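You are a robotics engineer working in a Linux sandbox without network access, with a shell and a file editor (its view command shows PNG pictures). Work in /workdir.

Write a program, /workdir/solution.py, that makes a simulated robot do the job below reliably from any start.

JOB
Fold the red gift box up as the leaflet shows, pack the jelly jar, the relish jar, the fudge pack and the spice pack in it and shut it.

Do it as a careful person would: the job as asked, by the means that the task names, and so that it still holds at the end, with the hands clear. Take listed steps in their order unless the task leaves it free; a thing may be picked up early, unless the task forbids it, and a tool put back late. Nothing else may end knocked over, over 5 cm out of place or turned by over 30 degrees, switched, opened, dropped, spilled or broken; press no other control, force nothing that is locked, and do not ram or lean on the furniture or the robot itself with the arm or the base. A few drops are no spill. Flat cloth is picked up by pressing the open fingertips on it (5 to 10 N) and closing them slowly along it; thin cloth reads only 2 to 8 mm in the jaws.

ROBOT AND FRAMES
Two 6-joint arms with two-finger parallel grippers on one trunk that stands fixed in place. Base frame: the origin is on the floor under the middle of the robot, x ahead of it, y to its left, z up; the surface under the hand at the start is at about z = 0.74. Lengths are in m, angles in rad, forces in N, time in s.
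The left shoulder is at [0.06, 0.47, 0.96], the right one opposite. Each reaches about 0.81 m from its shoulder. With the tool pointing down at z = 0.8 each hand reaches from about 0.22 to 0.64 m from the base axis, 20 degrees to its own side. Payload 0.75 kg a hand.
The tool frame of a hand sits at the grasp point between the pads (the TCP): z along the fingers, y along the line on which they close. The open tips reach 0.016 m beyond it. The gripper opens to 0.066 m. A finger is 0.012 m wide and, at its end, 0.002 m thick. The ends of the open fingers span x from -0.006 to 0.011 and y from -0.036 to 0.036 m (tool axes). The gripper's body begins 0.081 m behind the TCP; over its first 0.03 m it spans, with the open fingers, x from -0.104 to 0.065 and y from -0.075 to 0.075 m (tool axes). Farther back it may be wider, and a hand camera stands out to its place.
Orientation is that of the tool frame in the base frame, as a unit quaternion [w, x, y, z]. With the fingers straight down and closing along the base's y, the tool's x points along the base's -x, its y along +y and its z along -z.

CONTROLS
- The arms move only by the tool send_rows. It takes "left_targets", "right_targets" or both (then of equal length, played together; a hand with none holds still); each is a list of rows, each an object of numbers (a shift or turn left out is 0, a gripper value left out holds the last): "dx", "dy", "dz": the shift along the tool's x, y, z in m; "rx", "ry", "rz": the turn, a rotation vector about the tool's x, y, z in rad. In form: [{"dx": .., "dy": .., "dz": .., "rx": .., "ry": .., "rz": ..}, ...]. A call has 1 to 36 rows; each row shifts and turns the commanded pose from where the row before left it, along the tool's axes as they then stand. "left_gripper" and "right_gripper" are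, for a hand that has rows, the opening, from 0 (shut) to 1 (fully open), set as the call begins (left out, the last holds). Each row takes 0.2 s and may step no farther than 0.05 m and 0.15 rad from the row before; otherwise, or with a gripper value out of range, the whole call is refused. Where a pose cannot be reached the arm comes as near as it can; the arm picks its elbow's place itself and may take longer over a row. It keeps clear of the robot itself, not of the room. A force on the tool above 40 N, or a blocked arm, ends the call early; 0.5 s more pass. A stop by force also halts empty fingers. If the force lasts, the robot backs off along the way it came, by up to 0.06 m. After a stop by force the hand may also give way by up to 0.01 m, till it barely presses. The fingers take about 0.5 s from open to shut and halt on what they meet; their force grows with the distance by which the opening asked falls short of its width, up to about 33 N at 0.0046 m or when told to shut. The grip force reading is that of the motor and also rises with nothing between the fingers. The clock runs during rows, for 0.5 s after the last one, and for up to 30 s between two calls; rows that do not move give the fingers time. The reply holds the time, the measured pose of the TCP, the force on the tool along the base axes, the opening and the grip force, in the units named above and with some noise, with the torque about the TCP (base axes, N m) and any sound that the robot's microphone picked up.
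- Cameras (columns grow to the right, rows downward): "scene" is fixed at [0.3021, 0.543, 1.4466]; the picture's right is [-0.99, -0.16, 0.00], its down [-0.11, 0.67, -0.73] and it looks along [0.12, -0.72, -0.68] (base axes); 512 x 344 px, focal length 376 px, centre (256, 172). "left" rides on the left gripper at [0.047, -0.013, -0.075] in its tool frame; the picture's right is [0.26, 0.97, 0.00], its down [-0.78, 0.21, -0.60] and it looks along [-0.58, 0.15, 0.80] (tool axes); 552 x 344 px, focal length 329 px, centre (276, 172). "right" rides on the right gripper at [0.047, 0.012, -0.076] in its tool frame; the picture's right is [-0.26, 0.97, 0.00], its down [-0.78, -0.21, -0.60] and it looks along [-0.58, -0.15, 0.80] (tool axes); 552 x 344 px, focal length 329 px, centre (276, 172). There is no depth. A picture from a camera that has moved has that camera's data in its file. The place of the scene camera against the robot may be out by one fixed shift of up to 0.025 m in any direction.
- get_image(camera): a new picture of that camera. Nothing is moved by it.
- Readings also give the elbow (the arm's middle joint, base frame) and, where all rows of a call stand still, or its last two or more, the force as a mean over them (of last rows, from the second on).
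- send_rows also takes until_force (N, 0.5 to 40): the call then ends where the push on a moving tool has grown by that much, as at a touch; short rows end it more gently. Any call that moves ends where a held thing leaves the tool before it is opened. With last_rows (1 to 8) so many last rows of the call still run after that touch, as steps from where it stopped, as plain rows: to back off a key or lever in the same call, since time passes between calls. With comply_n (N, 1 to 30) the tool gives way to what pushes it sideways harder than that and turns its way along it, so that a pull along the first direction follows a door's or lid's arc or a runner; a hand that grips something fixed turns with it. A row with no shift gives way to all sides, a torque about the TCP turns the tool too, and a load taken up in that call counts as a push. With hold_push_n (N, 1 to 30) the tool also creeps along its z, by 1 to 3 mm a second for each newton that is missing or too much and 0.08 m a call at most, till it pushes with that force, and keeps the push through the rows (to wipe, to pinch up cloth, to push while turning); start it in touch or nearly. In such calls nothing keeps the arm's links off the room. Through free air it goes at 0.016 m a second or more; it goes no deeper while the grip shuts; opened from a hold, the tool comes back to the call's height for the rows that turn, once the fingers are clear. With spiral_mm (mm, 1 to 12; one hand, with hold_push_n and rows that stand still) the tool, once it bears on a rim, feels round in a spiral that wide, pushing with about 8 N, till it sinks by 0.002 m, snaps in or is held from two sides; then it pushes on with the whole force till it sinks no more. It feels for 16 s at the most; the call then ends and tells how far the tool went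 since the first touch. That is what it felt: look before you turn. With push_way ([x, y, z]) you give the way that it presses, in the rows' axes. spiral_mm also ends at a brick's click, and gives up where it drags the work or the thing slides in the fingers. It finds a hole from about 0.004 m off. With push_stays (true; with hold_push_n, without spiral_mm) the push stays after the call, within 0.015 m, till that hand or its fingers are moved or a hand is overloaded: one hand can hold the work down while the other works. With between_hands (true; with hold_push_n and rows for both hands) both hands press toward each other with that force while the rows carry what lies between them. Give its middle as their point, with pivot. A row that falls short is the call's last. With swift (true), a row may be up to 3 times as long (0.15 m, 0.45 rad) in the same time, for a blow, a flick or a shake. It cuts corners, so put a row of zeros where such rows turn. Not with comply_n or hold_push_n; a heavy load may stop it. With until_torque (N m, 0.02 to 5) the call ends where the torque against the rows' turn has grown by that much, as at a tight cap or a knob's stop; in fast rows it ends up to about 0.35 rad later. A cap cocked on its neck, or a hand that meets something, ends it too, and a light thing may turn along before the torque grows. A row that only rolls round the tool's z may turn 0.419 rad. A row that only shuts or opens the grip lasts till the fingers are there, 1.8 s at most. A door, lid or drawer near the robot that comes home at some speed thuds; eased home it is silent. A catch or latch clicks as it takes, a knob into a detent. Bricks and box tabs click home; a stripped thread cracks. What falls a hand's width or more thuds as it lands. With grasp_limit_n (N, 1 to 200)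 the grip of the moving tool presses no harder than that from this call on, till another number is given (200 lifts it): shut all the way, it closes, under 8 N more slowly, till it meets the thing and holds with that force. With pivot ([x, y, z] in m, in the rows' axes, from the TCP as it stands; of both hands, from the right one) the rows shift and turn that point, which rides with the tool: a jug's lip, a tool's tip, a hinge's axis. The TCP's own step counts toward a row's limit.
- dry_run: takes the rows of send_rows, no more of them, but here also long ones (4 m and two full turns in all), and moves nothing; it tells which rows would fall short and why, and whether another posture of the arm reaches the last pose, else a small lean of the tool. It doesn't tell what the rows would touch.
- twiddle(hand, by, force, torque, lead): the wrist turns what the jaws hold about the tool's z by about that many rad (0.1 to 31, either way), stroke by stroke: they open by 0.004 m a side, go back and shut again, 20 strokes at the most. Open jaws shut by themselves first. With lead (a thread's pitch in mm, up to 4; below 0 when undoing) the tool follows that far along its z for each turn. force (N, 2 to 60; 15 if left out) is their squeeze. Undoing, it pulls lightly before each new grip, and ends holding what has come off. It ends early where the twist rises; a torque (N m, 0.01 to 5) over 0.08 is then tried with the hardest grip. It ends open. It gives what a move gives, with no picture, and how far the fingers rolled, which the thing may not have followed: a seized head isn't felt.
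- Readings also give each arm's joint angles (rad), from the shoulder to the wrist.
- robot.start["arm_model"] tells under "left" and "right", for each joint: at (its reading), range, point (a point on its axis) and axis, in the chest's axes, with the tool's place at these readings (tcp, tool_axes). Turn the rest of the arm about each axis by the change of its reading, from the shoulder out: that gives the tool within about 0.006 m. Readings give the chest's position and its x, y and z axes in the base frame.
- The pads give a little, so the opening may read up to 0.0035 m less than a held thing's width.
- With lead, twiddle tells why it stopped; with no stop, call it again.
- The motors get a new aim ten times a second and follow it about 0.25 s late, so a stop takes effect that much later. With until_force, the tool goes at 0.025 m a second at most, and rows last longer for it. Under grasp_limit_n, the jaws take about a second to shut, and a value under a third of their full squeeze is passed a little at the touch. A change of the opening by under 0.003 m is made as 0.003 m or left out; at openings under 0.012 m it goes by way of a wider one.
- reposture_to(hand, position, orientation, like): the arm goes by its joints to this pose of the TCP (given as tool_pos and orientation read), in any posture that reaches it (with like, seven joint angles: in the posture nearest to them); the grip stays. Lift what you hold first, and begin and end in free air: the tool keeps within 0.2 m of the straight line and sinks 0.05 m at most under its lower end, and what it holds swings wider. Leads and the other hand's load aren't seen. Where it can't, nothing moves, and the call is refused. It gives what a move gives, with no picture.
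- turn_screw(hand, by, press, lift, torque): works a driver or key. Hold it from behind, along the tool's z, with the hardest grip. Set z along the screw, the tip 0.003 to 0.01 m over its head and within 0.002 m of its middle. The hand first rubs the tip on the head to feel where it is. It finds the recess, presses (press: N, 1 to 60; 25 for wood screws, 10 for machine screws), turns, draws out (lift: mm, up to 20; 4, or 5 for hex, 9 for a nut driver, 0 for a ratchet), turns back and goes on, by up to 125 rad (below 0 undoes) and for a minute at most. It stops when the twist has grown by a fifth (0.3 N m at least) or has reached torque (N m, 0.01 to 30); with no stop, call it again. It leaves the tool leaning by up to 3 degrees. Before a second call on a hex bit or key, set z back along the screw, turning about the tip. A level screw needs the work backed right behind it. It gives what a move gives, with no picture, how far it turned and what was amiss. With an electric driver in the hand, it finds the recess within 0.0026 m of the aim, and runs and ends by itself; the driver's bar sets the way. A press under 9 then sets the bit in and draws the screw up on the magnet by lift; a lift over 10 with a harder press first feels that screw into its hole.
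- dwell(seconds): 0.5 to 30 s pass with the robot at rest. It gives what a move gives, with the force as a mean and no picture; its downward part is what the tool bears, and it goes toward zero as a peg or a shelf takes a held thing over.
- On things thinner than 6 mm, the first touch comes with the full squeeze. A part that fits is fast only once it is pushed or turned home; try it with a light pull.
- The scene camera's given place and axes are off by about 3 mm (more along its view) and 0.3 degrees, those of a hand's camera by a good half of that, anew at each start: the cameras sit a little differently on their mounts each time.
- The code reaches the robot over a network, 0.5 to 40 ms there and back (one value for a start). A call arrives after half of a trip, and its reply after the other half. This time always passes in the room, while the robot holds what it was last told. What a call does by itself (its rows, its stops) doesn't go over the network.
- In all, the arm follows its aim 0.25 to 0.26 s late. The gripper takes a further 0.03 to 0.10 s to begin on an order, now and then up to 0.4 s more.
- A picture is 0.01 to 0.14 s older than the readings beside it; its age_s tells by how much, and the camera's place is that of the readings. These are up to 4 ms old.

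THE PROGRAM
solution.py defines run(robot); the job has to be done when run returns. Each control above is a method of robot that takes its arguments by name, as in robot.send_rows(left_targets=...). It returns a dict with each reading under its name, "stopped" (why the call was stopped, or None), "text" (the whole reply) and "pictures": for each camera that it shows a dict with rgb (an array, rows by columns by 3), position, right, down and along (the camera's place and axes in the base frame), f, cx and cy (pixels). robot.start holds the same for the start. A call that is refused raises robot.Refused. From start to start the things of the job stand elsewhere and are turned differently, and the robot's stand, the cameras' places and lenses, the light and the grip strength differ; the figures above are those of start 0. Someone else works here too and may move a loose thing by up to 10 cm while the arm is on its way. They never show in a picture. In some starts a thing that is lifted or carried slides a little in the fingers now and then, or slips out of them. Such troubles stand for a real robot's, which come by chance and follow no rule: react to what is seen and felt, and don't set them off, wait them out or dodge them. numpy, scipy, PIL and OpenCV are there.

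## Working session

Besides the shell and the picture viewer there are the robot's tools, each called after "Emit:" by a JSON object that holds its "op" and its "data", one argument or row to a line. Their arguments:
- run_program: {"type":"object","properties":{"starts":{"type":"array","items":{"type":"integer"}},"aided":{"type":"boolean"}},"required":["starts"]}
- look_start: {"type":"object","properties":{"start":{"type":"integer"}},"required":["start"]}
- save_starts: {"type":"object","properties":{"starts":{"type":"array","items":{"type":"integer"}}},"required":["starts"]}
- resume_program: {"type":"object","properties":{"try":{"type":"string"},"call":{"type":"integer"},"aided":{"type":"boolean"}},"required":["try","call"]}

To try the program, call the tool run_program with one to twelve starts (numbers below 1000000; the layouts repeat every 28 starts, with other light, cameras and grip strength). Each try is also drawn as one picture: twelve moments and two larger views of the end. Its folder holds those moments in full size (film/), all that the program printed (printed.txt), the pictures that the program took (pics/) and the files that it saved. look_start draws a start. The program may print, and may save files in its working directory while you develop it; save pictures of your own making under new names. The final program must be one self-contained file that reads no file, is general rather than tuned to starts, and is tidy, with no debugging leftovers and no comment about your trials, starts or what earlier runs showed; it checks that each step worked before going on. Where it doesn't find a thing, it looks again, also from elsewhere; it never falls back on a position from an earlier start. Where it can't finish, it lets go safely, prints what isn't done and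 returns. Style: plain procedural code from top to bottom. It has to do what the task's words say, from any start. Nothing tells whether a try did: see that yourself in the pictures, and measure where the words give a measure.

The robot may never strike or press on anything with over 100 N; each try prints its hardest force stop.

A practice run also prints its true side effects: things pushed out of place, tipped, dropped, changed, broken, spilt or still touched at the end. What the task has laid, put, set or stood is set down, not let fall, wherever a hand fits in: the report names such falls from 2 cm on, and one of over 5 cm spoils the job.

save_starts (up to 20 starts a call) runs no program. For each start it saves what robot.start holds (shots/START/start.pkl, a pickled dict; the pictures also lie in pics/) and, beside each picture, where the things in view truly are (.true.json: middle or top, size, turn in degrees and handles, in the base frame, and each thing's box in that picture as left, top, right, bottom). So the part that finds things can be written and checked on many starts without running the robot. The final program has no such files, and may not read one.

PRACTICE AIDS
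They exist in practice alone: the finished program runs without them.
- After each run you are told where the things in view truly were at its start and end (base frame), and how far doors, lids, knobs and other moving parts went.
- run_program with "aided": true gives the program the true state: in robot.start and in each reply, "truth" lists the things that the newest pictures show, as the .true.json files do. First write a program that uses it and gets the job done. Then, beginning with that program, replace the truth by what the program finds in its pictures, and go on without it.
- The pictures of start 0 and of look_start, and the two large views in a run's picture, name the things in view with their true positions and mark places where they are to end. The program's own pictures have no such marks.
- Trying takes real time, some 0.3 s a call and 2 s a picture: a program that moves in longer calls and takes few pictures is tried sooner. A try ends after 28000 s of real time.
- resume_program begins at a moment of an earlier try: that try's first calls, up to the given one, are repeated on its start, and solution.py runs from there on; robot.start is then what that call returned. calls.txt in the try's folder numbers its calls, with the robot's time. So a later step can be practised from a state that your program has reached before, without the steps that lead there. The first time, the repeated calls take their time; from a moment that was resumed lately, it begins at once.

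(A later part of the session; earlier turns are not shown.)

```bash
cd /workdir; ls; ls src dev exp; wc -l src/*.py; cat src/d_fold.py
```

```text
dev
exp
old
pics
runs
shots
solution.py
src
start0
v
dev:
cal1.py
cal2.py
cal3.py
cal4.py
cal5.py
design.py
e10.py
e11.py
e12.py
e13.py
e14.py
e15.py
e2.py
e3.py
e4.py
e5.py
e6.py
e7.py
e8.py
e9.py
ed.py
exp.py
geo.py
kin.py
lay.py
lk.py
mk.py
mk.sh
mock.py
mock2.py
model.py
mont.py
rect.py
rep.py
top.py
vis.py

exp:
e1.py
e2.py
e3.py
l0.py
l1.py
l2.py

src:
a_arm.py
b_see.py
c_find.py
d_fold.py
e_items.py
f_lid.py
z_dev.py
  289 src/a_arm.py
  353 src/b_see.py
  252 src/c_find.py
  425 src/d_fold.py
  290 src/e_items.py
  140 src/f_lid.py
  108 src/z_dev.py
 1857 total


# ---------------------------------------------------------------- basic moves

FLAT_PLACE, WORK_PLACE = np.array([0.28, 0.0, TABLE]), np.array([0.42, 0.0, TABLE])
SETTING = 12


def travel(robot, poses, gaps=None, height=0.10):
    """Takes one hand or both up, across and down to their poses, touching nothing."""
    def clear(pose):
        return raised(pose, max(0, TABLE + height - pose[0][2]))
    low = {hand: through(hand, [clear(arm[hand]['goal'])], 0.025) for hand in poses if arm[hand]['goal'][0][2] < TABLE + height - 0.005}
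    if low:
        drive(robot, low)
    if not drive(robot, {hand: swing(hand, clear(pose)) + line(clear(pose), pose, 0.025) + [pose] for hand, pose in poses.items()}, gaps):
        raise Stuck('a hand met something on its way')
    for hand in poses:
        anchor(hand)


def go_home(robot, hand, height=0.14):
    travel(robot, {hand: rest_pose(hand)}, {hand: FULL_GAP}, height)


def let_go(robot, hand, distance, opening=0.04):
    """Eases off, opens the fingers and draws back along them."""
    pose = arm[hand]['goal']
    move(robot, hand, [pose] * 2)
    move(robot, hand, [pose, pose, drawn_back(pose, distance)], opening, grasp_limit_n=200)
    anchor(hand)


def press(robot, poses, gaps=None, height=0.10, force=16):
    """Sets the fingertips of one hand or both on the card and presses down."""
    travel(robot, {hand: raised(pose, 0.01) for hand, pose in poses.items()}, gaps, height)
    paths = {hand: line(raised(pose, 0.01), pose, 0.005) + [pose] * 3 for hand, pose in poses.items()}
    drive(robot, paths, None, {hand: [DOWN * force * share for share in (0, 0, 0.4, 0.8, 1)] for hand in poses})
    for _ in range(3):
        lacks = {hand: force + 5 - arm[hand]['reading']['wrist_force'][2] for hand in poses}
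        paths = {hand: [arm[hand]['goal']] * 3 for hand in poses if abs(lacks[hand]) > 6}
        if not paths:
            break
        drive(robot, paths, None, {hand: arm[hand]['push'] + DOWN * 0.7 * lacks[hand] for hand in paths})


def bearing(hand, point):
    """Direction in degrees and distance of a point, or of many, from the hand's shoulder."""
    away = (point - forward(hand, arm[hand]['q'])[2][0])[..., :2]
    return np.degrees(np.arctan2(away[..., 1], away[..., 0])), np.linalg.norm(away, axis=-1)


def fingertips_on(hand, point):
    """The pose with the shut fingertips at a point, leaning away from the shoulder the more the farther off it is."""
    heading, distance = bearing(hand, point)
    return at_tip(point, yawed(heading) @ lean(hand, np.interp(distance, [0.42, 0.7], [5, 33]), 0))


def box_way(hand, vector):
    return box['axes'] @ (np.array(vector) * [1, SIDE[hand], 1])


def box_yaw():
    return np.degrees(turn_between(np.eye(3), box['axes'])[2])


def on_blank(hand):
    """The pose that presses on the flat back wall or, where that is too far off, on the side flap."""
    point = box['origin'] + box_way(hand, [0.11, 0.095, CARD])
    return fingertips_on(hand, point if bearing(hand, point)[1] < 0.65 else box['origin'] + box_way(hand, [0.04, 0.19, CARD]))


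def on_side_flap(hand):
    """The pose with both open fingertips on the hand's flat side flap."""
    return in_box(hand, (0.0, 0.185, CARD), lean(hand, 0, 22, 90))


def on_wall(hand):
    """The pose with both open fingertips on the top of the hand's side wall."""
    return in_box(hand, (-0.02, 0.097, 0.068), lean(hand, 0, 40, -90))


def drag(robot, place, flat):
    """Slides the box square to a place under the pressed fingertips of both hands."""
    start, yaw = box['origin'], box_yaw()
    count = int(np.ceil(max(np.linalg.norm(place - start) / 0.012, abs(yaw) / 3, 3)))
    paths, pushes = {}, {}
    for hand in HANDS:
        p, R = arm[hand]['goal']
        tip, paths[hand] = p + R @ TIP, []
        for share in np.arange(1, count + 1) / count:
            point = start + (place - start) * share + yawed(-share * yaw) @ (tip - start)
            paths[hand].append(fingertips_on(hand, point) if flat else at_tip(point, yawed(-share * yaw) @ R))
        pushes[hand] = arm[hand]['push'] + 4 * (point - tip) / max(np.linalg.norm(point - tip), 0.02)
    if drive(robot, paths, None, pushes):
        box.update(origin=place, axes=np.eye(3))
    drive(robot, {hand: through(hand, [arm[hand]['goal']] * 2 + [raised(arm[hand]['goal'], 0.02)], 0.01) for hand in HANDS})


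def square_up(robot, place, hold, leeway=1):
    """Brings the box to a place where both hands can work on it; `hold` gives the pose in which a hand presses on it."""
    for attempt in range(7):
        off = max(np.linalg.norm(box['origin'] - place) / 0.012, abs(box_yaw()) / 4)
        if off < max(leeway, 1 + attempt / 6):
            return
        aimed_at, flat = box['origin'], hold is on_blank
        press(robot, {hand: hold(hand) for hand in HANDS}, dict.fromkeys(HANDS, 0 if flat else 0.055), 0.12, 10)
        if measure([take_view(robot, 'scene')], ()) > 0.3 and np.linalg.norm(box['origin'] - aimed_at) < 0.012:
            drag(robot, place, flat)
        find_box(robot)
        say('  dragged')  #dev
    raise Stuck('the box does not slide to its place')


def arc(hinge, way, radius, angle):
    """A point of a flap that lay flat from its hinge in a direction (u, w), now folded up by an angle."""
    return np.array([*(np.array(hinge) + np.array(way) * radius * cos(angle)), CARD / 2 + radius * sin(angle)])


def prise(robot, hand, hinge, way, length, R, angle, force):
    """Lifts a flat flap by pressing a fingertip against its edge, while the other hand holds the box."""
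    def tip(radius, a):
        return in_box(hand, arc(hinge, way, radius, a) - [0, 0, CARD / 2], R, FULL_GAP / 2)

    def inward(a):
        return box_way(hand, arc(hinge, way, 0, a) - arc(hinge, way, 1, a))
    travel(robot, {hand: raised(tip(length + 0.008, 0), 0.012)}, {hand: FULL_GAP}, 0.07)
    look(robot, [hand])
    move(robot, hand, [tip(length + 0.008, 0)] * 2, step=0.006, push=DOWN * 4)
    move(robot, hand, [tip(length, 0)] * 3, step=0.003, push=DOWN * 6 + (force + 2) * inward(0))
    say('  butt', hand, 0.033)  #dev
    angles = np.linspace(4, angle, int(angle / 6) + 1)
    drive(robot, {hand: [tip(length - np.interp(a, [50, 85], [0, 0.008]), a) for a in angles]}, None,
          {hand: [force * np.interp(a, [30, 70], [1, 0]) * inward(a) for a in angles]})
    snap(robot, hand); say('  up', hand, 0.033)  #dev
    move(robot, hand, [tip(length + 0.004, angle * 0.65), tip(length + 0.022, angle * 0.45)], step=0.012)
    anchor(hand)


def pinch(robot, hand, pose):
    """Moves in and shuts the fingers on a panel. True if it is between them."""
    move(robot, hand, [pose], step=0.015)
    move(robot, hand, [pose] * 3, 0, grasp_limit_n=200)
    say('  pinch', hand)  #dev
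    return 0.0008 < gap(hand) < 0.006


def take_hold(robot, hand, grip, distance, opening, height):
    """Pinches a standing panel at the pose that a function gives, coming from a distance along the fingers."""
    for _ in range(3):
        travel(robot, {hand: drawn_back(grip(), distance)}, {hand: opening}, height)
        if pinch(robot, hand, grip()):
            return
        let_go(robot, hand, distance, opening)
        look(robot, [hand], 'front', 'back')
    raise Stuck(f'the {hand} hand gets no hold of the box')


# ---------------------------------------------------------------- the front and back walls

WAY = {'back': 1, 'front': -1}
# For each wall, rows of: its angle, its ear's angle and how far the box has slid ahead. The ear's angle keeps the wrist in its range.
BENDS = {'back': [(0, 48, 0), (30, 43, 0), (60, 28, 0.015), (90, 6, 0.07), (120, -16, 0.135), (146, -31, 0.14)],
         'front': [(0, 80, 0), (30, 76, 0), (60, 50, 0), (90, 12, 0), (120, -14, 0), (156, -34, 0)]}


def ear_grip(hand, end, wall, ear, ahead=0.0, inset=0.022):
    """The pose that holds the hand's ear of the front or back wall, with the creases at these angles and the box so far ahead."""
    side, way, name = SIDE[hand], WAY[end], f'{hand} {end} ear'
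    R, shift = placements(box['origin'] + [ahead, 0, 0], box['axes'], {end: wall, name: ear})[name][:2]
    return at_tip(R @ [way * 0.105, side * (0.095 + inset), CARD / 2] + shift, R @ axes_from([-way * sin(36), -side * cos(36), 0], [0, 0, way * side]))


def take_ear(robot, hand, end):
    """Lifts an ear of a flat wall and pinches it."""
    def along_ear(inset):
        p, R = ear_grip(hand, end, 0, box['angles'][name], inset=inset)
        return at_tip(p + R @ TIP, ear_grip(hand, end, 0, held_at)[1])
    other, name, held_at = OTHER[hand], f'{hand} {end} ear', BENDS[end][0][1]
    press(robot, {other: in_box(other, (WAY[end] * 0.085, 0.085, CARD), lean(other, 10, 20))}, {other: 0}, 0.12, 21)
    for _ in range(6):
        if box['angles'][name] < 35:
            prise(robot, hand, (WAY[end] * 0.09, 0.095), (0, 1), 0.0595, lean(hand, 0, 14), 100 if end == 'back' else 124, 10)
            box['angles'][name] = 48 if end == 'back' else 62
        before = along_ear(0.075)
        drive(robot, {hand: swing(hand, raised(before, 0.03)) + line(raised(before, 0.03), before, 0.015)}, {hand: 0.04})
        anchor(hand)
        if look(robot, [hand], name)[name] >= 35:
            move(robot, hand, [along_ear(0.075), along_ear(0.04)], step=0.012)
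            move(robot, hand, [ear_grip(hand, end, 0, held_at, inset=inset) for inset in (0.03, 0.022)], 0.016, step=0.005)
            if pinch(robot, hand, arm[hand]['goal']):
                go_home(robot, other, 0.12)
                return
            let_go(robot, hand, 0.06)
    raise Stuck(f'the {end} wall cannot be lifted')


def fold_wall(robot, hand, end):
    """Bends the front or back wall past upright by its ear, so that it springs back to about upright."""
    def carried(wall):
        return raised(ear_grip(hand, end, wall, np.interp(wall, walls, ears), np.interp(wall, walls, aheads)), 0.002)
    walls, ears, aheads = np.array(BENDS[end]).T
    take_ear(robot, hand, end)
    moving(lambda s: dict(box['angles'], **{end: walls[-1] * s}))  #dev
    move(robot, hand, [carried(wall) for wall in np.linspace(0, walls[-1], 27)[1:]])
    box['origin'], aheads = box['origin'] + [aheads[-1], 0, 0], 0 * aheads
    wait(robot, SETTING)
    snap(robot, 'scene'); say('  held', hand)  #dev
    moving(lambda s: dict(box['angles'], **{end: walls[-1] + (90 - walls[-1]) * s}))  #dev
    move(robot, hand, [carried(wall) for wall in np.linspace(walls[-1], 90, 10)[1:]])
    box['angles'].update({end: 0.65 * walls[-1] - 14, f'{hand} {end} ear': 7})
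    let_go(robot, hand, 0.06)
    if find_box(robot, end)[end] < 60:
        raise Stuck(f'the {end} wall does not stay up')


# ---------------------------------------------------------------- the ears

def front_grip(hand, angle=89):
    R, shift = box_panels(front=angle)['front'][:2]
    return at_tip(R @ [-0.102, SIDE[hand] * 0.047, CARD / 2] + shift, R @ axes_from([cos(30), -SIDE[hand] * sin(30), 0], [0, 0, -SIDE[hand]]))


def hold_front(robot, hand):
    """Pinches the front wall from above and presses it down, which holds the box for the other hand."""
    take_hold(robot, hand, lambda: front_grip(hand), 0.05, 0.04, 0.13)
    move(robot, hand, [arm[hand]['goal']] * 3, push=DOWN * 13)


def sweep(robot, hand, poses, approach, height):
    """Pushes a flap round with the shut fingers, holds it until the crease has set and draws back."""
    travel(robot, {hand: approach}, {hand: 0}, height)
    move(robot, hand, poses[:1], step=0.02)
    move(robot, hand, poses)
    wait(robot, SETTING)
    snap(robot, 'scene'); say('  over', hand)  #dev
    back = poses[::-2][:4]
    move(robot, hand, back + [drawn_back(back[-1], 0.06)])


def fold_ear(robot, hand, end):
    way, poses = WAY[end], []
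    hinge = way * (0.064 + 0.026 * cos(box['angles'][end]))
    for a in np.linspace(-25, 143, 17):
        point = (hinge - way * 0.047 * sin(a), 0.095 + 0.047 * cos(a), 0.027)
        if end == 'back':
            poses.append(in_box(hand, point, lean(hand, np.interp(a, [40, 110], [5, 14]), 51, np.interp(a, [30, 120], [190, 165]))))
        else:
            poses.append(in_box(hand, point, lean(hand, 0, 22, -80)))
    box['angles'][f'{hand} {end} ear'] = 90
    sweep(robot, hand, poses, drawn_back(poses[0], 0.05), 0.13)


def fold_ears(robot, hand):
    """Folds in both ears on the hand's side, while the other hand holds the box."""
    hold_front(robot, OTHER[hand])
    look(robot, [hand])
    ends = ['back', 'front']
    for _ in range(3):
        for end in ends:
            fold_ear(robot, hand, end)
        travel(robot, {hand: in_box(hand, (-0.01, 0.17, 0.13), lean(hand, 0, 10, 90))}, {hand: FULL_GAP}, 0.13)
        angles = look(robot, [hand], hand + ' back ear', hand + ' front ear')
        ends = [end for end in ('back', 'front') if angles[f'{hand} {end} ear'] < 55]
        if not ends:
            return
    raise Stuck(f'the {hand} ears do not stay in')


# ---------------------------------------------------------------- the side walls

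def back_grip(hand, angle):
    R, shift = box_panels(back=angle)['back'][:2]
    return at_tip(R @ [0.141, SIDE[hand] * 0.068, CARD / 2] + shift, R @ axes_from([-sin(18), -SIDE[hand] * cos(18), 0], [0, 0, -SIDE[hand]]))


def lean_back_wall(robot, hand, angle):
    move(robot, hand, [arm[hand]['goal']] * 2 + [back_grip(hand, a) for a in np.linspace(box['angles']['back'], angle, 4)], push=DOWN * 9)
    box['angles']['back'] = angle


def hold_back(robot, hand):
    """Pinches the lid's lower corner from the side and presses it down. The lid leans out a little, for the side flap to pass its wing."""
    take_hold(robot, hand, lambda: back_grip(hand, box['angles']['back']), 0.10, 0.05, 0.13)
    lean_back_wall(robot, hand, 87)


def astride(hand, w, z, tilt, opening=FULL_GAP):
    """The pose with the fingers closing across the side wall and the outer fingertip at (w, z)."""
    ahead = np.interp(tilt, [30, 50], [14, 4])
    return in_box(hand, (-0.026, w, z), turn([0, np.radians(-ahead), 0]) @ lean(hand, 0, tilt), opening / 2)


def lift_side(robot, hand):
    """Lifts the side flap's edge far enough for a finger to get under it."""
    for u in (-0.04, -0.03, -0.045, -0.035, -0.04):
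        prise(robot, hand, (u, 0.1667), (0, 1), 0.0668, lean(hand, 0, 14), 60, 9)
        box['angles'].update({hand + ' top': 3, hand + ' inner': 7})
        look(robot, [hand], hand + ' inner')
        if face(hand + ' inner', box_panels())[:, 2].max() > TABLE + 0.011:
            return
    raise Stuck(f'the {hand} side flap cannot be lifted')


def push_outer(robot, hand):
    """Slides the lower finger under the lifted flap and pushes the outer wall upright, from where it springs half back."""
    def under(radius, angle, tilt):
        return astride(hand, 0.0998 + radius * cos(angle), radius * sin(angle), tilt)
    travel(robot, {hand: astride(hand, 0.262, 0.006, 55)}, {hand: FULL_GAP}, 0.06)
    move(robot, hand, [astride(hand, 0.21, 0.005, 55), under(0.085, 4, 55)], step=0.012)
    move(robot, hand, [under(*point) for point in ((0.07, 11, 55), (0.056, 26, 55), (0.052, 45, 48), (0.05, 68, 38), (0.048, 87, 30))],
         step=0.01, push=box_way(hand, [0, -2, 0]))
    wait(robot, SETTING / 2)
    snap(robot, 'scene'); say('  up', hand, 0.033)  #dev
    move(robot, hand, [under(0.05, 68, 38), under(0.055, 38, 52), astride(hand, 0.20, 0.022, 55), astride(hand, 0.245, 0.022, 55)], step=0.015)
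    anchor(hand)
    box['angles'].update({hand + ' outer': 30, hand + ' top': 0, hand + ' inner': 5})


def raise_side(robot, hand):
    for _ in range(3):
        lift_side(robot, hand)
        push_outer(robot, hand)
        if look(robot, [hand], hand + ' outer', hand + ' inner')[hand + ' outer'] > 15:
            return
    raise Stuck(f'the {hand} side wall cannot be raised')


def roll_side(robot, hand):
    """Folds the inner wall over with the upper finger while the lower one takes the outer wall. The finger strokes
    toward the free edge as it folds, which draws the narrow top of the wall over too."""
    def over(outer, inner, radius, tilt, opening):
        top = outer + 0.3 * (inner - outer)
        w = 0.0983 + 0.0649 * cos(outer) + 0.0068 * cos(top) + radius * cos(inner) + CARD / 2 * sin(inner)
        z = CARD / 2 + 0.0649 * sin(outer) + 0.0068 * sin(top) + radius * sin(inner) - CARD / 2 * cos(inner)
        return astride(hand, w + opening * cos(tilt), z - opening * sin(tilt), tilt, opening)
    nudging = box_way(hand, [0, -1, 0])
    move(robot, hand, [over(26, 32, 0.088, 50, FULL_GAP), over(20, 26, 0.082, 46, FULL_GAP), over(21, 30, 0.06, 46, FULL_GAP)], FULL_GAP, 0.015)
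    say('  under', hand, -0.033)  #dev
    for stage in ([(26, 38, 0.056, 46), (42, 58, 0.056, 45), (60, 80, 0.055, 42), (72, 98, 0.049, 38)],
                  [(80, 118, 0.042, 35), (85, 138, 0.039, 35)], [(87, 160, 0.042, 32), (88, 182, 0.046, 30)]):
        move(robot, hand, [over(*point, FULL_GAP) for point in stage], step=0.008, push=nudging)
        snap(robot, 'scene'); say('  over', hand, -0.033)  #dev
    for inner, radius, tilt, opening in ((202, 0.049, 20, 0.054), (225, 0.052, 8, 0.042), (248, 0.053, 0, 0.026)):
        free = move(robot, hand, [over(88, inner, radius, tilt, opening)], opening, step=0.008, push=nudging)
        snap(robot, 'scene'); say('  down %d' % inner, hand, -opening / 2)  #dev
        if not free or arm[hand]['reading']['wrist_force'][2] > 22:
            raise Stuck(f'the {hand} inner wall is caught on its way down')


def lock_side(robot, hand):
    """Pinches the folded side wall and rocks the hand, which works the inner wall down stroke by stroke until its tabs
    click home. The hand keeps its hold of the wall."""
    def rocked(angle, z=0.024):
        return in_box(hand, (-0.026, 0.0953, z), turn([SIDE[hand] * np.radians(angle), 0, 0]) @ turn([0, np.radians(-14), 0]) @ lean(hand, 0, 0))
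    sounds.clear()
    move(robot, hand, [rocked(2, 0.02)] * 3, 0.026)
    for stroke in range(12):
        move(robot, hand, [rocked(-7)] * 4, 0, push=arm[hand]['push'], grasp_limit_n=200)
        say('  pinched', hand)  #dev
        if gap(hand) > 0.012:
            move(robot, hand, [rocked(3)] * 3, 0.022)
            continue
        move(robot, hand, [rocked(angle) for angle in (-7, -7, -4, -1, 2, 4, 6, 7, 8, 8, 8, 8)], push=DOWN * 15)
        say('  slid', hand)  #dev
        if 'click' in sounds:
            break
        if stroke % 3 < 2:
            move(robot, hand, [rocked(angle) for angle in (6, 6, 6, 2, -2, -5)], 0, push=DOWN * 7, grasp_limit_n=8)
        else:
            move(robot, hand, [rocked(angle) for angle in (5, -6, -6)], 0.0125)
    if 'click' not in sounds:
        raise Stuck(f'the tabs of the {hand} wall do not click home')
    move(robot, hand, [rocked(5), rocked(0), rocked(0, 0.02)], 0.0125)
    move(robot, hand, [rocked(0, 0.02)] * 5, 0, push=[DOWN * force for force in (0, 0, 0, 6, 12)], grasp_limit_n=200)
    box['angles'].update({hand + ' outer': 90, hand + ' top': 80, hand + ' inner': 100}, back=91)


def fold_tray(robot):
    """Steps 2 to 5 of the leaflet."""
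    find_box(robot)
    square_up(robot, FLAT_PLACE, on_blank)
    mark('flat')  #dev
    fold_wall(robot, 'left', 'back')
    mark('back')  #dev
    square_up(robot, WORK_PLACE, on_side_flap, 1.7)
    mark('work')  #dev
    fold_wall(robot, 'right', 'front')
    square_up(robot, WORK_PLACE, on_side_flap)
    mark('front')  #dev
    fold_ears(robot, 'left')
    let_go(robot, 'right', 0.06)
    find_box(robot)
    mark('lears')  #dev
    fold_ears(robot, 'right')
    mark('rears')  #dev
    raise_side(robot, 'right')
    mark('router')  #dev
    move(robot, 'left', [front_grip('left', 95)] * 12, push=DOWN * 9)
    box['angles']['front'] = 88
    let_go(robot, 'left', 0.06)
    snap(robot, 'scene', 'left'); say('  let go', 'left')  #dev
    go_home(robot, 'left')
    look(robot, HANDS, 'back')
    hold_back(robot, 'left')
    look(robot, ['right'])
    mark('held')  #dev
    roll_side(robot, 'right')
    lean_back_wall(robot, 'left', 93)
    mark('rolled')  #dev
    lock_side(robot, 'right')
    mark('right')  #dev
    let_go(robot, 'left', 0.11)
    go_home(robot, 'left')
    look(robot, ['left'])
    raise_side(robot, 'left')
    mark('louter')  #dev
    roll_side(robot, 'left')
    lock_side(robot, 'left')
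    for hand in HANDS:
        let_go(robot, hand, 0.085)
    box['angles']['front'] = 89
    angles = find_box(robot, 'left outer', 'right outer')
    if min(angles['left outer'], angles['right outer']) < 80:
        raise Stuck('a side wall has come open again')
```

```bash
cd /workdir; cat src/a_arm.py; cat dev/lk.py; cat exp/l2.py; cat exp/l0.py
```

```text
"""Folds the roll-end gift box, packs two jars and two packs in it and shuts it.

Box frame: the origin is under the middle of the floor, u points to the lid, v to the left, z up.
Moves for one hand are written with w, the distance toward that hand's own side, so they serve both.
"""
import re

from collections import defaultdict

import cv2
import numpy as np
from scipy.spatial import cKDTree
from scipy.spatial.transform import Rotation

HANDS = ('left', 'right')
SIDE = {'left': 1, 'right': -1}
OTHER = {'left': 'right', 'right': 'left'}
TABLE = 0.74
JOINTS = [0, 1, 3, 4, 5, 6]
FRICTION_LAG = np.array([2.8, 12, 0, 6, 2.8, 3, 3.3]) / 1000
STIFFNESS = np.array([70, 315, 300, 60, 115, 30])
FULL_GAP = 0.066
TIP = np.array([0.0038, 0, 0.016])
DOWN = np.array([0, 0, -1.0])

arm = {'left': {}, 'right': {}}
sounds = []
box = {'origin': None, 'axes': None, 'angles': {}}


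class Stuck(Exception):
    """A step could not be done."""


# ---------------------------------------------------------------- geometry

def turn(vector):
    return cv2.Rodrigues(np.asarray(vector, float))[0]


def turn_between(R0, R1):
    return Rotation.from_matrix(R0.T @ R1).as_rotvec()


def unit(vector):
    return np.asarray(vector, float) / np.linalg.norm(vector)


def axes_from(z, y):
    z = unit(z)
    y = unit(y - z * np.dot(y, z))
    return np.column_stack([np.cross(y, z), y, z])


def yawed(degrees):
    return turn([0, 0, np.radians(degrees)])


def sin(degrees):
    return np.sin(np.radians(degrees))


def cos(degrees):
    return np.cos(np.radians(degrees))


def lean(hand, ahead, inward, yaw=0):
    """Tool axes: pointing down and so many degrees ahead and inward, the hand's back yawed inward."""
    side = SIDE[hand]
    return axes_from([sin(ahead) / cos(ahead), -side * sin(inward) / cos(inward), -1], yawed(-side * yaw)[:, 1])


def at_tip(point, R, finger=0.0):
    """Tool pose that puts the fingertip lying `finger` along the tool's y at a point."""
    return np.asarray(point, float) - R @ (TIP + [0, finger, 0]), R


def in_box(hand, point, R, finger=0.0):
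    """Like at_tip, for (u, w, z) and axes in the box frame; finger > 0 is the one on the hand's own side."""
    side = SIDE[hand]
    return at_tip(box['origin'] + box['axes'] @ (np.array(point) * [1, side, 1]), box['axes'] @ R, side * finger)


# ---------------------------------------------------------------- arms

def forward(hand, q):
    """Tool position and axes, and a point and the direction of each joint's axis."""
    model = arm[hand]['model']
    R, shift, points, axes = np.eye(3), arm[hand]['chest'], [], []
    for j in JOINTS:
        axis, point = unit(model['axis'][j]), np.array(model['point'][j])
        points.append(R @ point + shift)
        axes.append(R @ axis)
        step = turn(axis * (q[j] - model['at'][j]))
        R, shift = R @ step, shift + R @ (point - step @ point)
    return R @ model['tcp'] + shift, R @ arm[hand]['tool_axes'], np.array(points), np.array(axes)


def joint_limits(hand, margin):
    low, high = np.array(arm[hand]['model']['range']).T
    return np.minimum(low + margin, high), np.maximum(high - margin, low)


def inverse(hand, pose, q):
    """Joint angles near q for a tool pose, and the distance by which they miss it."""
    q = np.array(q, float)
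    low, high = (limits[JOINTS] for limits in joint_limits(hand, 0.03))
    for _ in range(60):
        p, R, points, axes = forward(hand, q)
        miss = np.r_[pose[0] - p, 0.2 * R @ turn_between(R, pose[1])]
        if np.linalg.norm(miss) < 2e-5:
            break
        J = np.hstack([np.cross(axes, p - points), 0.2 * axes]).T
        for _ in range(2):
            step = J.T @ np.linalg.solve(J @ J.T + 1e-5 * np.eye(6), miss)
            J = J * np.where(step > 0, q[JOINTS] < high, q[JOINTS] > low)
        q[JOINTS] = np.clip(q[JOINTS] + step * 0.3 / max(0.3, np.abs(step).max()), low, high)
    return q, np.linalg.norm(miss)


def posture(hand, pose, slack=0.001):
    """Joint angles for a pose with the elbow up and the wrist bent down; None if there are none."""
    for roll in (0.0, 1.8, -1.8):
        q, miss = inverse(hand, pose, [0.7, 0.4, 0, 1.3, 0, 1.2, roll])
        if miss < slack and q[5] > 0 and abs(q[4]) < 2.3:
            return q
    return None


def read_pose(hand):
    reading = arm[hand]['reading']
    return np.array(reading['tool_pos']), Rotation.from_quat(np.roll(reading['orientation'], -1)).as_matrix()


def true_pose(hand):
    """The read pose, corrected by the joint offsets found with the hand's camera."""
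    q = np.array(arm[hand]['reading']['joint angles'])
    p, R = forward(hand, q + arm[hand]['offsets'])[:2]
    return read_pose(hand)[0] + p - forward(hand, q)[0], R


def tip_in_box(hand, finger=0.0):
    p, R = true_pose(hand)
    side = SIDE[hand]
    return box['axes'].T @ (p + R @ (TIP + [0, side * finger, 0]) - box['origin']) * [1, side, 1]


def gap(hand):
    return arm[hand]['reading']['finger_gap']


def take_readings(reply):
    sounds.extend(['click'] * reply.get('text', '').count('click'))
    for hand in HANDS:
        for name in ('tool_pos', 'orientation', 'joint angles', 'finger_gap', 'wrist_force'):
            if f'{hand}_{name}' in reply:
                arm[hand]['reading'][name] = reply[f'{hand}_{name}']


def anchor(hand):
    """Takes the hand's next rows from where it is read to be; for a hand that touches nothing."""
    state = arm[hand]
    q = inverse(hand, read_pose(hand), state['reading']['joint angles'])[0]
    state.update(q=q + state['offsets'], aim=q + state['offsets'], push=np.zeros(3),
                 command=forward(hand, q + FRICTION_LAG * state['way'])[:2])


def restart_from_reading(hand):
    arm[hand].update(way=np.zeros(7), goal=true_pose(hand))
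    anchor(hand)


def set_up(robot):
    for hand in HANDS:
        model = robot.start['arm_model'][hand]
        arm[hand].update(model=model, chest=np.array(robot.start['chest position']), reading={}, offsets=np.zeros(7),
                         tool_axes=Rotation.from_matrix(np.array(model['tool_axes']).T).as_matrix(), mount=np.zeros(6))
    take_readings(robot.start)
    for hand in HANDS:
        restart_from_reading(hand)


def line(start, end, step=0.035):
    rotation = turn_between(start[1], end[1])
    count = int(np.ceil(max(np.linalg.norm(end[0] - start[0]) / step, np.linalg.norm(rotation) / 0.12, 1)))
    return [(start[0] + (end[0] - start[0]) * s, start[1] @ turn(rotation * s)) for s in np.arange(1, count + 1) / count]


def through(hand, poses, step=0.035, start=None):
    """Rows of poses along straight lines through the given ones."""
    rows = [start or arm[hand]['goal']]
    for pose in poses:
        rows += line(rows[-1], pose, step)
    return rows[1:]


def swing(hand, pose, start=None):
    """Rows of poses along a straight line, the wrist turning the way that its joints allow."""
    start = start or arm[hand]['goal']
    q0, q1 = inverse(hand, start, arm[hand]['q'])[0], posture(hand, pose)
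    if q1 is None:
        q1 = posture(hand, pose, 0.025)
    if q1 is None:
        raise Stuck(f'the {hand} hand cannot reach {np.round(pose[0], 2)}')
    shares = np.linspace(0, 1, 61)
    fine = [(start[0] + (pose[0] - start[0]) * s, forward(hand, q0 + (q1 - q0) * s)[1]) for s in shares]
    cost = np.cumsum([0] + [max(np.linalg.norm(b[0] - a[0]) / 0.04, np.linalg.norm(turn_between(a[1], b[1])) / 0.12, 1e-6)
                            for a, b in zip(fine, fine[1:])])
    marks = np.interp(np.linspace(0, cost[-1], int(np.ceil(cost[-1])) + 1)[1:-1], cost, shares)
    return [(start[0] + (pose[0] - start[0]) * s, forward(hand, q0 + (q1 - q0) * s)[1]) for s in marks] + [pose]


def rows_for(hand, poses, pushes):
    """Rows for true poses: the joint offsets are taken out, and the joints' friction and give under the push are led."""
    state, rows = arm[hand], []
    for pose, push in zip(poses, pushes):
        q = inverse(hand, pose, state['q'])[0]
        points, axes = forward(hand, q)[2:]
        aim = q.copy()
        aim[JOINTS] += np.cross(axes, pose[0] + pose[1] @ TIP - points) @ push / STIFFNESS
        state['way'] = np.clip(state['way'] + (aim - state['aim']) / 0.0015, -1, 1)
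        p0, R0 = state['command']
        p, R = forward(hand, np.clip(aim - state['offsets'] + FRICTION_LAG * state['way'], *joint_limits(hand, 0.005)))[:2]
        shift, rotation = R0.T @ (p - p0), turn_between(R0, R)
        share = min(1, 0.0495 / (np.linalg.norm(shift) + 1e-9), 0.149 / (np.linalg.norm(rotation) + 1e-9))
        rows.append(dict(zip(('dx', 'dy', 'dz', 'rx', 'ry', 'rz'), (share * np.r_[shift, rotation]).tolist())))
        state.update(q=q, aim=aim, goal=pose, push=push, command=(p0 + R0 @ shift * share, R0 @ turn(rotation * share)))
    return rows


def drive(robot, paths, gaps=None, pushes=None, carrying=False, **options):
    """Plays rows of poses for one hand or both, with the given finger gaps. True unless it was stopped.
    A hand's push is the force that it is to exert: one for each row, or one that it takes up over the first three."""
    count = max(len(poses) for poses in paths.values())
    forces = {}
    for hand in paths:
        push, held = np.array((pushes or {}).get(hand, (0, 0, 0)), float), arm[hand]['push']
        forces[hand] = list(push) if push.ndim == 2 else [held + (push - held) * share for share in np.linspace(0, 1, min(count, 3) + 1)[1:]]
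    first, stops = 0, 0
    while first < count:
        call, part = dict(options), slice(first, min(count, first + 36))
        for hand, poses in paths.items():
            call[hand + '_targets'] = rows_for(hand, (poses + poses[-1:] * count)[part], (forces[hand] + forces[hand][-1:] * count)[part])
            if gaps and hand in gaps:
                call[hand + '_gripper'] = float(np.clip(gaps[hand] / FULL_GAP, 0, 1))
        reply = robot.send_rows(**call)
        take_readings(reply)
        if reply['stopped'] or 'reach' in reply['text']:
            for hand in paths:
                restart_from_reading(hand)
        if reply['stopped']:
            for hand in set(HANDS) - set(paths):
                renew_push(robot, hand)
        card_slid_off = re.search(r'row (\d+).*left the tool', reply['stopped'] or '')
        if card_slid_off and not carrying and stops < 3:
            first, stops = first + int(card_slid_off[1]) - 1, stops + 1
        elif reply['stopped']:
            return False
        else:
            first = part.stop
    return True


def renew_push(robot, hand):
    """A stop makes both hands go slack: the one that stood still takes up its push again."""
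    push = arm[hand]['push']
    restart_from_reading(hand)
    if push.any():
        move(robot, hand, [arm[hand]['goal']] * 4, push=push)


def move(robot, hand, poses, opening=None, step=0.035, push=(0, 0, 0), **options):
    return drive(robot, {hand: through(hand, poses, step)}, None if opening is None else {hand: opening}, {hand: push}, **options)


def shifted(pose, shift):
    return pose[0] + shift, pose[1]


def raised(pose, height):
    return shifted(pose, [0, 0, height])


def wait(robot, seconds):
    take_readings(robot.dwell(seconds=seconds))


def drawn_back(pose, distance):
    return shifted(pose, -distance * pose[1][:, 2])
import sys, glob, pickle, base64
# lk.py EXPFILE run:mark|call ...   builds a solution that recalls the nearest mind and runs experiment(robot)
src=''.join(open(f).read() for f in sorted(glob.glob('/workdir/src/*.py'))); ms=[]
for a in sys.argv[2:]:
    run,at=a.split(':'); d='/workdir/runs/'+run
    if at.isdigit():
        m=[l for l in pickle.load(open(d+'/log.pkl','rb')) if l['n']==int(at)][0]; m={k:v for k,v in m.items() if k not in('pic','by','seen')}
    else: m=pickle.load(open(d+'/marks.pkl','rb'))[at]
    ms.append(m); print('resume',run,m['calls'])
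blob=base64.b64encode(pickle.dumps(ms)).decode()
open('/workdir/solution.py','w').write(src+'\nRESUME = %r\nFROM = "here"\n'%blob+open(sys.argv[1]).read()+'''
def _run(robot):
    mark('here'); experiment(robot)
''')
def show(label,hand):
    r=DEV['moves'][-1]['r']
    print(label,np.round(tip_in_box(hand)*1000,1),'g%.1f'%(gap(hand)*1000),'S%.0f'%r.get(hand+'_grasp_force',-1),np.round(arm[hand]['reading']['wrist_force']),*['%.1f'%TRUTH[n]['now'] for n in (hand+' outer',hand+' top',hand+' inner','front','back')],np.round(np.array(TRUTH['floor']['centre'])*1000),'CLICK' if 'click' in sounds else '')
_move=move
def move(robot,hand,*a,**k):
    r=_move(robot,hand,*a,**k); show('',hand); return r
def experiment(robot):
    hand='left' if box['angles']['right top']>45 else 'right'
    snap(robot,'scene',hand)
    lock_side(robot,hand)
def show(label,hand):
    r=DEV['moves'][-1]['r']
    print(label,np.round(tip_in_box(hand)*1000,1),'g%.1f'%(gap(hand)*1000),'S%.0f'%r.get(hand+'_grasp_force',-1),np.round(arm[hand]['reading']['wrist_force']),*['%.1f'%TRUTH[n]['now'] for n in (hand+' outer',hand+' top',hand+' inner','front','back')],np.round(np.array(TRUTH['floor']['centre'])*1000),'CLICK' if 'click' in sounds else '')
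```

```bash
cd /workdir; ls runs | tail -30; for r in runs/06[0-6]*; do echo $r; ls $r; done | head -40; cat runs/066*/printed.txt | cut -c1-150 | head -70
```

```text
048_start5
049_start5
050_start5
051_start5
052_start5
053_start2
054_start11
054_start13
054_start14
054_start15
054_start17
054_start18
054_start20
054_start21
054_start22
054_start4
054_start7
054_start9
055_start13
056_start13
057_start13
058_start13
059_start13
060_start13
061_start13
062_start15
063_start7
064_start15
065_start7
066_start7
runs/060_start13
calls.txt
dev.txt
film
film.png
log.pkl
marks.pkl
moves.pkl
pics
printed.txt
solution.py
start.pkl
runs/061_start13
calls.txt
dev.txt
film
film.png
log.pkl
marks.pkl
moves.pkl
pics
printed.txt
solution.py
start.pkl
runs/062_start15
calls.txt
dev.txt
film
film.png
log.pkl
marks.pkl
moves.pkl
pics
printed.txt
solution.py
start.pkl
runs/063_start7
calls.txt
dev.txt
film
 [-28.3  91.4  20.7] g27.6 S1 [ 1. -3.  5.] 89.1 82.2 85.3 83.7 91.0 [417.   7. 742.] 
 [-29.8  92.7  20. ] g9.1 S33 [  9. -13.  -8.] 90.1 66.7 113.3 83.7 91.0 [416.   8. 742.] 
 [-29.6  94.1  19.2] g9.6 S33 [-8. 11. 14.] 90.4 76.6 103.7 83.7 91.0 [416.   8. 741.] 
 [-30.9  93.5  17.3] g9.6 S7 [ 10. -13.  -0.] 89.8 76.2 104.0 83.7 91.0 [415.   8. 742.] 
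 [-31.2  93.4  17.4] g9.4 S33 [ 12. -17.  -0.] 89.8 74.8 105.4 83.7 91.0 [415.   8. 742.] 
 [-30.9  94.6  16.7] g9.6 S33 [-6. 10. 13.] 90.4 78.7 101.6 83.7 91.0 [415.   8. 742.] 
 [-31.7  93.8  15.5] g9.4 S8 [ 10. -16.  -2.] 89.8 75.3 104.9 83.7 91.0 [415.   9. 742.] 
 [-32.   93.7  15.5] g9.1 S33 [ 11. -16.  -3.] 89.8 74.3 105.9 83.7 91.0 [414.   9. 742.] 
 [-31.8  95.   14.9] g9.6 S33 [-8. 10.  9.] 90.4 78.4 101.9 83.8 91.0 [414.   9. 742.] 
 [-27.9  94.3  20.6] g12.7 S0 [ 10. -12.  -8.] 89.8 73.7 105.4 83.7 91.0 [415.   9. 742.] 
 [-28.9  93.9  20. ] g9.4 S33 [  9. -12.  -3.] 89.8 73.6 106.5 83.8 91.0 [414.   9. 742.] 
 [-28.7  95.2  19. ] g9.6 S33 [-6. 11. 14.] 90.4 79.2 101.1 83.8 91.0 [414.   9. 742.] 
 [-29.1  94.5  17.2] g9.6 S7 [ 10. -15.   0.] 89.8 77.2 103.1 83.8 91.0 [414.   9. 742.] 
 [-29.4  94.4  17.3] g9.1 S33 [ 12. -16.  -1.] 89.8 75.7 104.5 83.8 91.0 [414.   9. 742.] 
 [-29.3  95.3  16.5] g9.6 S33 [-8. 11. 12.] 90.4 79.0 101.3 83.8 91.0 [414.   9. 741.] 
 [-30.4  94.8  15.3] g9.6 S7 [ 11. -13.  -1.] 89.8 75.9 104.3 83.8 91.0 [413.  10. 742.] 
 [-30.8  94.7  15.5] g9.1 S33 [ 12. -15.   0.] 89.8 74.9 105.4 83.8 91.0 [413.  10. 742.] 
 [-30.4  96.   14.7] g9.6 S33 [-5.  9. 10.] 90.4 78.8 101.5 83.8 91.0 [413.  10. 742.] 
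 [-27.5  94.6  18.8] g12.5 S0 [ 10. -12.  -8.] 89.8 74.4 104.8 83.8 91.0 [413.  10. 742.] 
 [-28.   94.3  18.9] g9.4 S33 [ 11. -15.  -1.] 89.8 74.2 106.0 83.8 91.0 [413.  10. 742.] 
 [-27.7  95.9  18.1] g9.4 S33 [-5.  8. 14.] 90.4 78.9 101.4 83.8 91.0 [413.  10. 741.] 
 [-28.8  95.   16.7] g9.6 S8 [ 12. -14.   1.] 89.8 76.9 103.4 83.8 91.0 [413.  10. 742.] 
 [-29.1  94.9  16.8] g9.4 S33 [ 13. -17.   1.] 89.7 75.8 104.5 83.8 91.0 [413.  10. 742.] 
 [-29.3  96.1  16. ] g9.4 S33 [-7.  9. 11.] 90.4 79.0 101.3 83.8 91.0 [412.  10. 741.] 
 [-29.9  95.3  14.8] g9.6 S6 [ 12. -16.  -2.] 89.8 75.9 104.3 83.8 91.0 [412.  10. 742.] 
 [-31.3  95.7  14.9] g9.4 S33 [ 13. -18.  -1.] 89.8 74.4 105.8 83.8 91.0 [411.  11. 742.] 
 [-30.5  96.7  14.2] g9.6 S33 [-6.  9. 10.] 90.4 78.4 101.9 83.8 91.0 [411.  11. 742.] 
 [-28.7  95.4  18.4] g12.5 S0 [ 10. -12.  -6.] 89.8 73.7 105.4 83.8 91.0 [412.  10. 742.] 
 [-29.   95.4  18. ] g9.1 S33 [ 11. -15.  -3.] 89.8 73.9 106.3 83.8 91.0 [412.  11. 742.] 
 [-28.3  96.4  17.2] g9.6 S32 [-6. 11. 15.] 90.4 79.3 101.0 83.8 91.0 [412.  11. 742.] 
 [-29.   95.6  15.5] g9.6 S7 [ 11. -14.   1.] 89.8 77.5 102.7 83.8 91.0 [411.  11. 742.] 
 [-29.7  95.5  15.6] g9.4 S33 [ 14. -19.  -1.] 89.7 76.1 104.2 83.8 91.0 [411.  11. 742.] 
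 [-29.8  97.1  15. ] g9.4 S33 [-6.  9. 11.] 90.4 79.1 101.2 83.8 91.0 [411.  11. 742.] 
 [-30.1  95.9  14. ] g9.6 S7 [ 11. -14.   0.] 89.8 76.5 103.7 83.8 91.0 [411.  11. 742.] 
 [-30.4  95.8  14. ] g9.4 S33 [ 12. -16.  -2.] 89.8 75.3 104.9 83.8 91.0 [410.  11. 742.] 
 [-30.3  97.2  13.4] g9.6 S33 [-8. 11. 10.] 90.4 78.7 101.6 83.8 91.0 [410.  11. 742.] 
 [-28.1  96.   19.6] g12.5 S0 [  9. -11.  -7.] 89.8 74.2 105.0 83.8 90.9 [411.  11. 742.] 
14, in <lambda>
    globals()[name] = lambda *a, **k: collections.defaultdict(lambda: 90) if DEV['skip'] else f(*a, **k)
                                                                                              ~^^^^^^^^^
  File "solution.py", line 1267, in lock_side
    raise Stuck(f'the tabs of the {hand} wall do not click home')
<run_path>.Stuck: the tabs of the left wall do not click home
```

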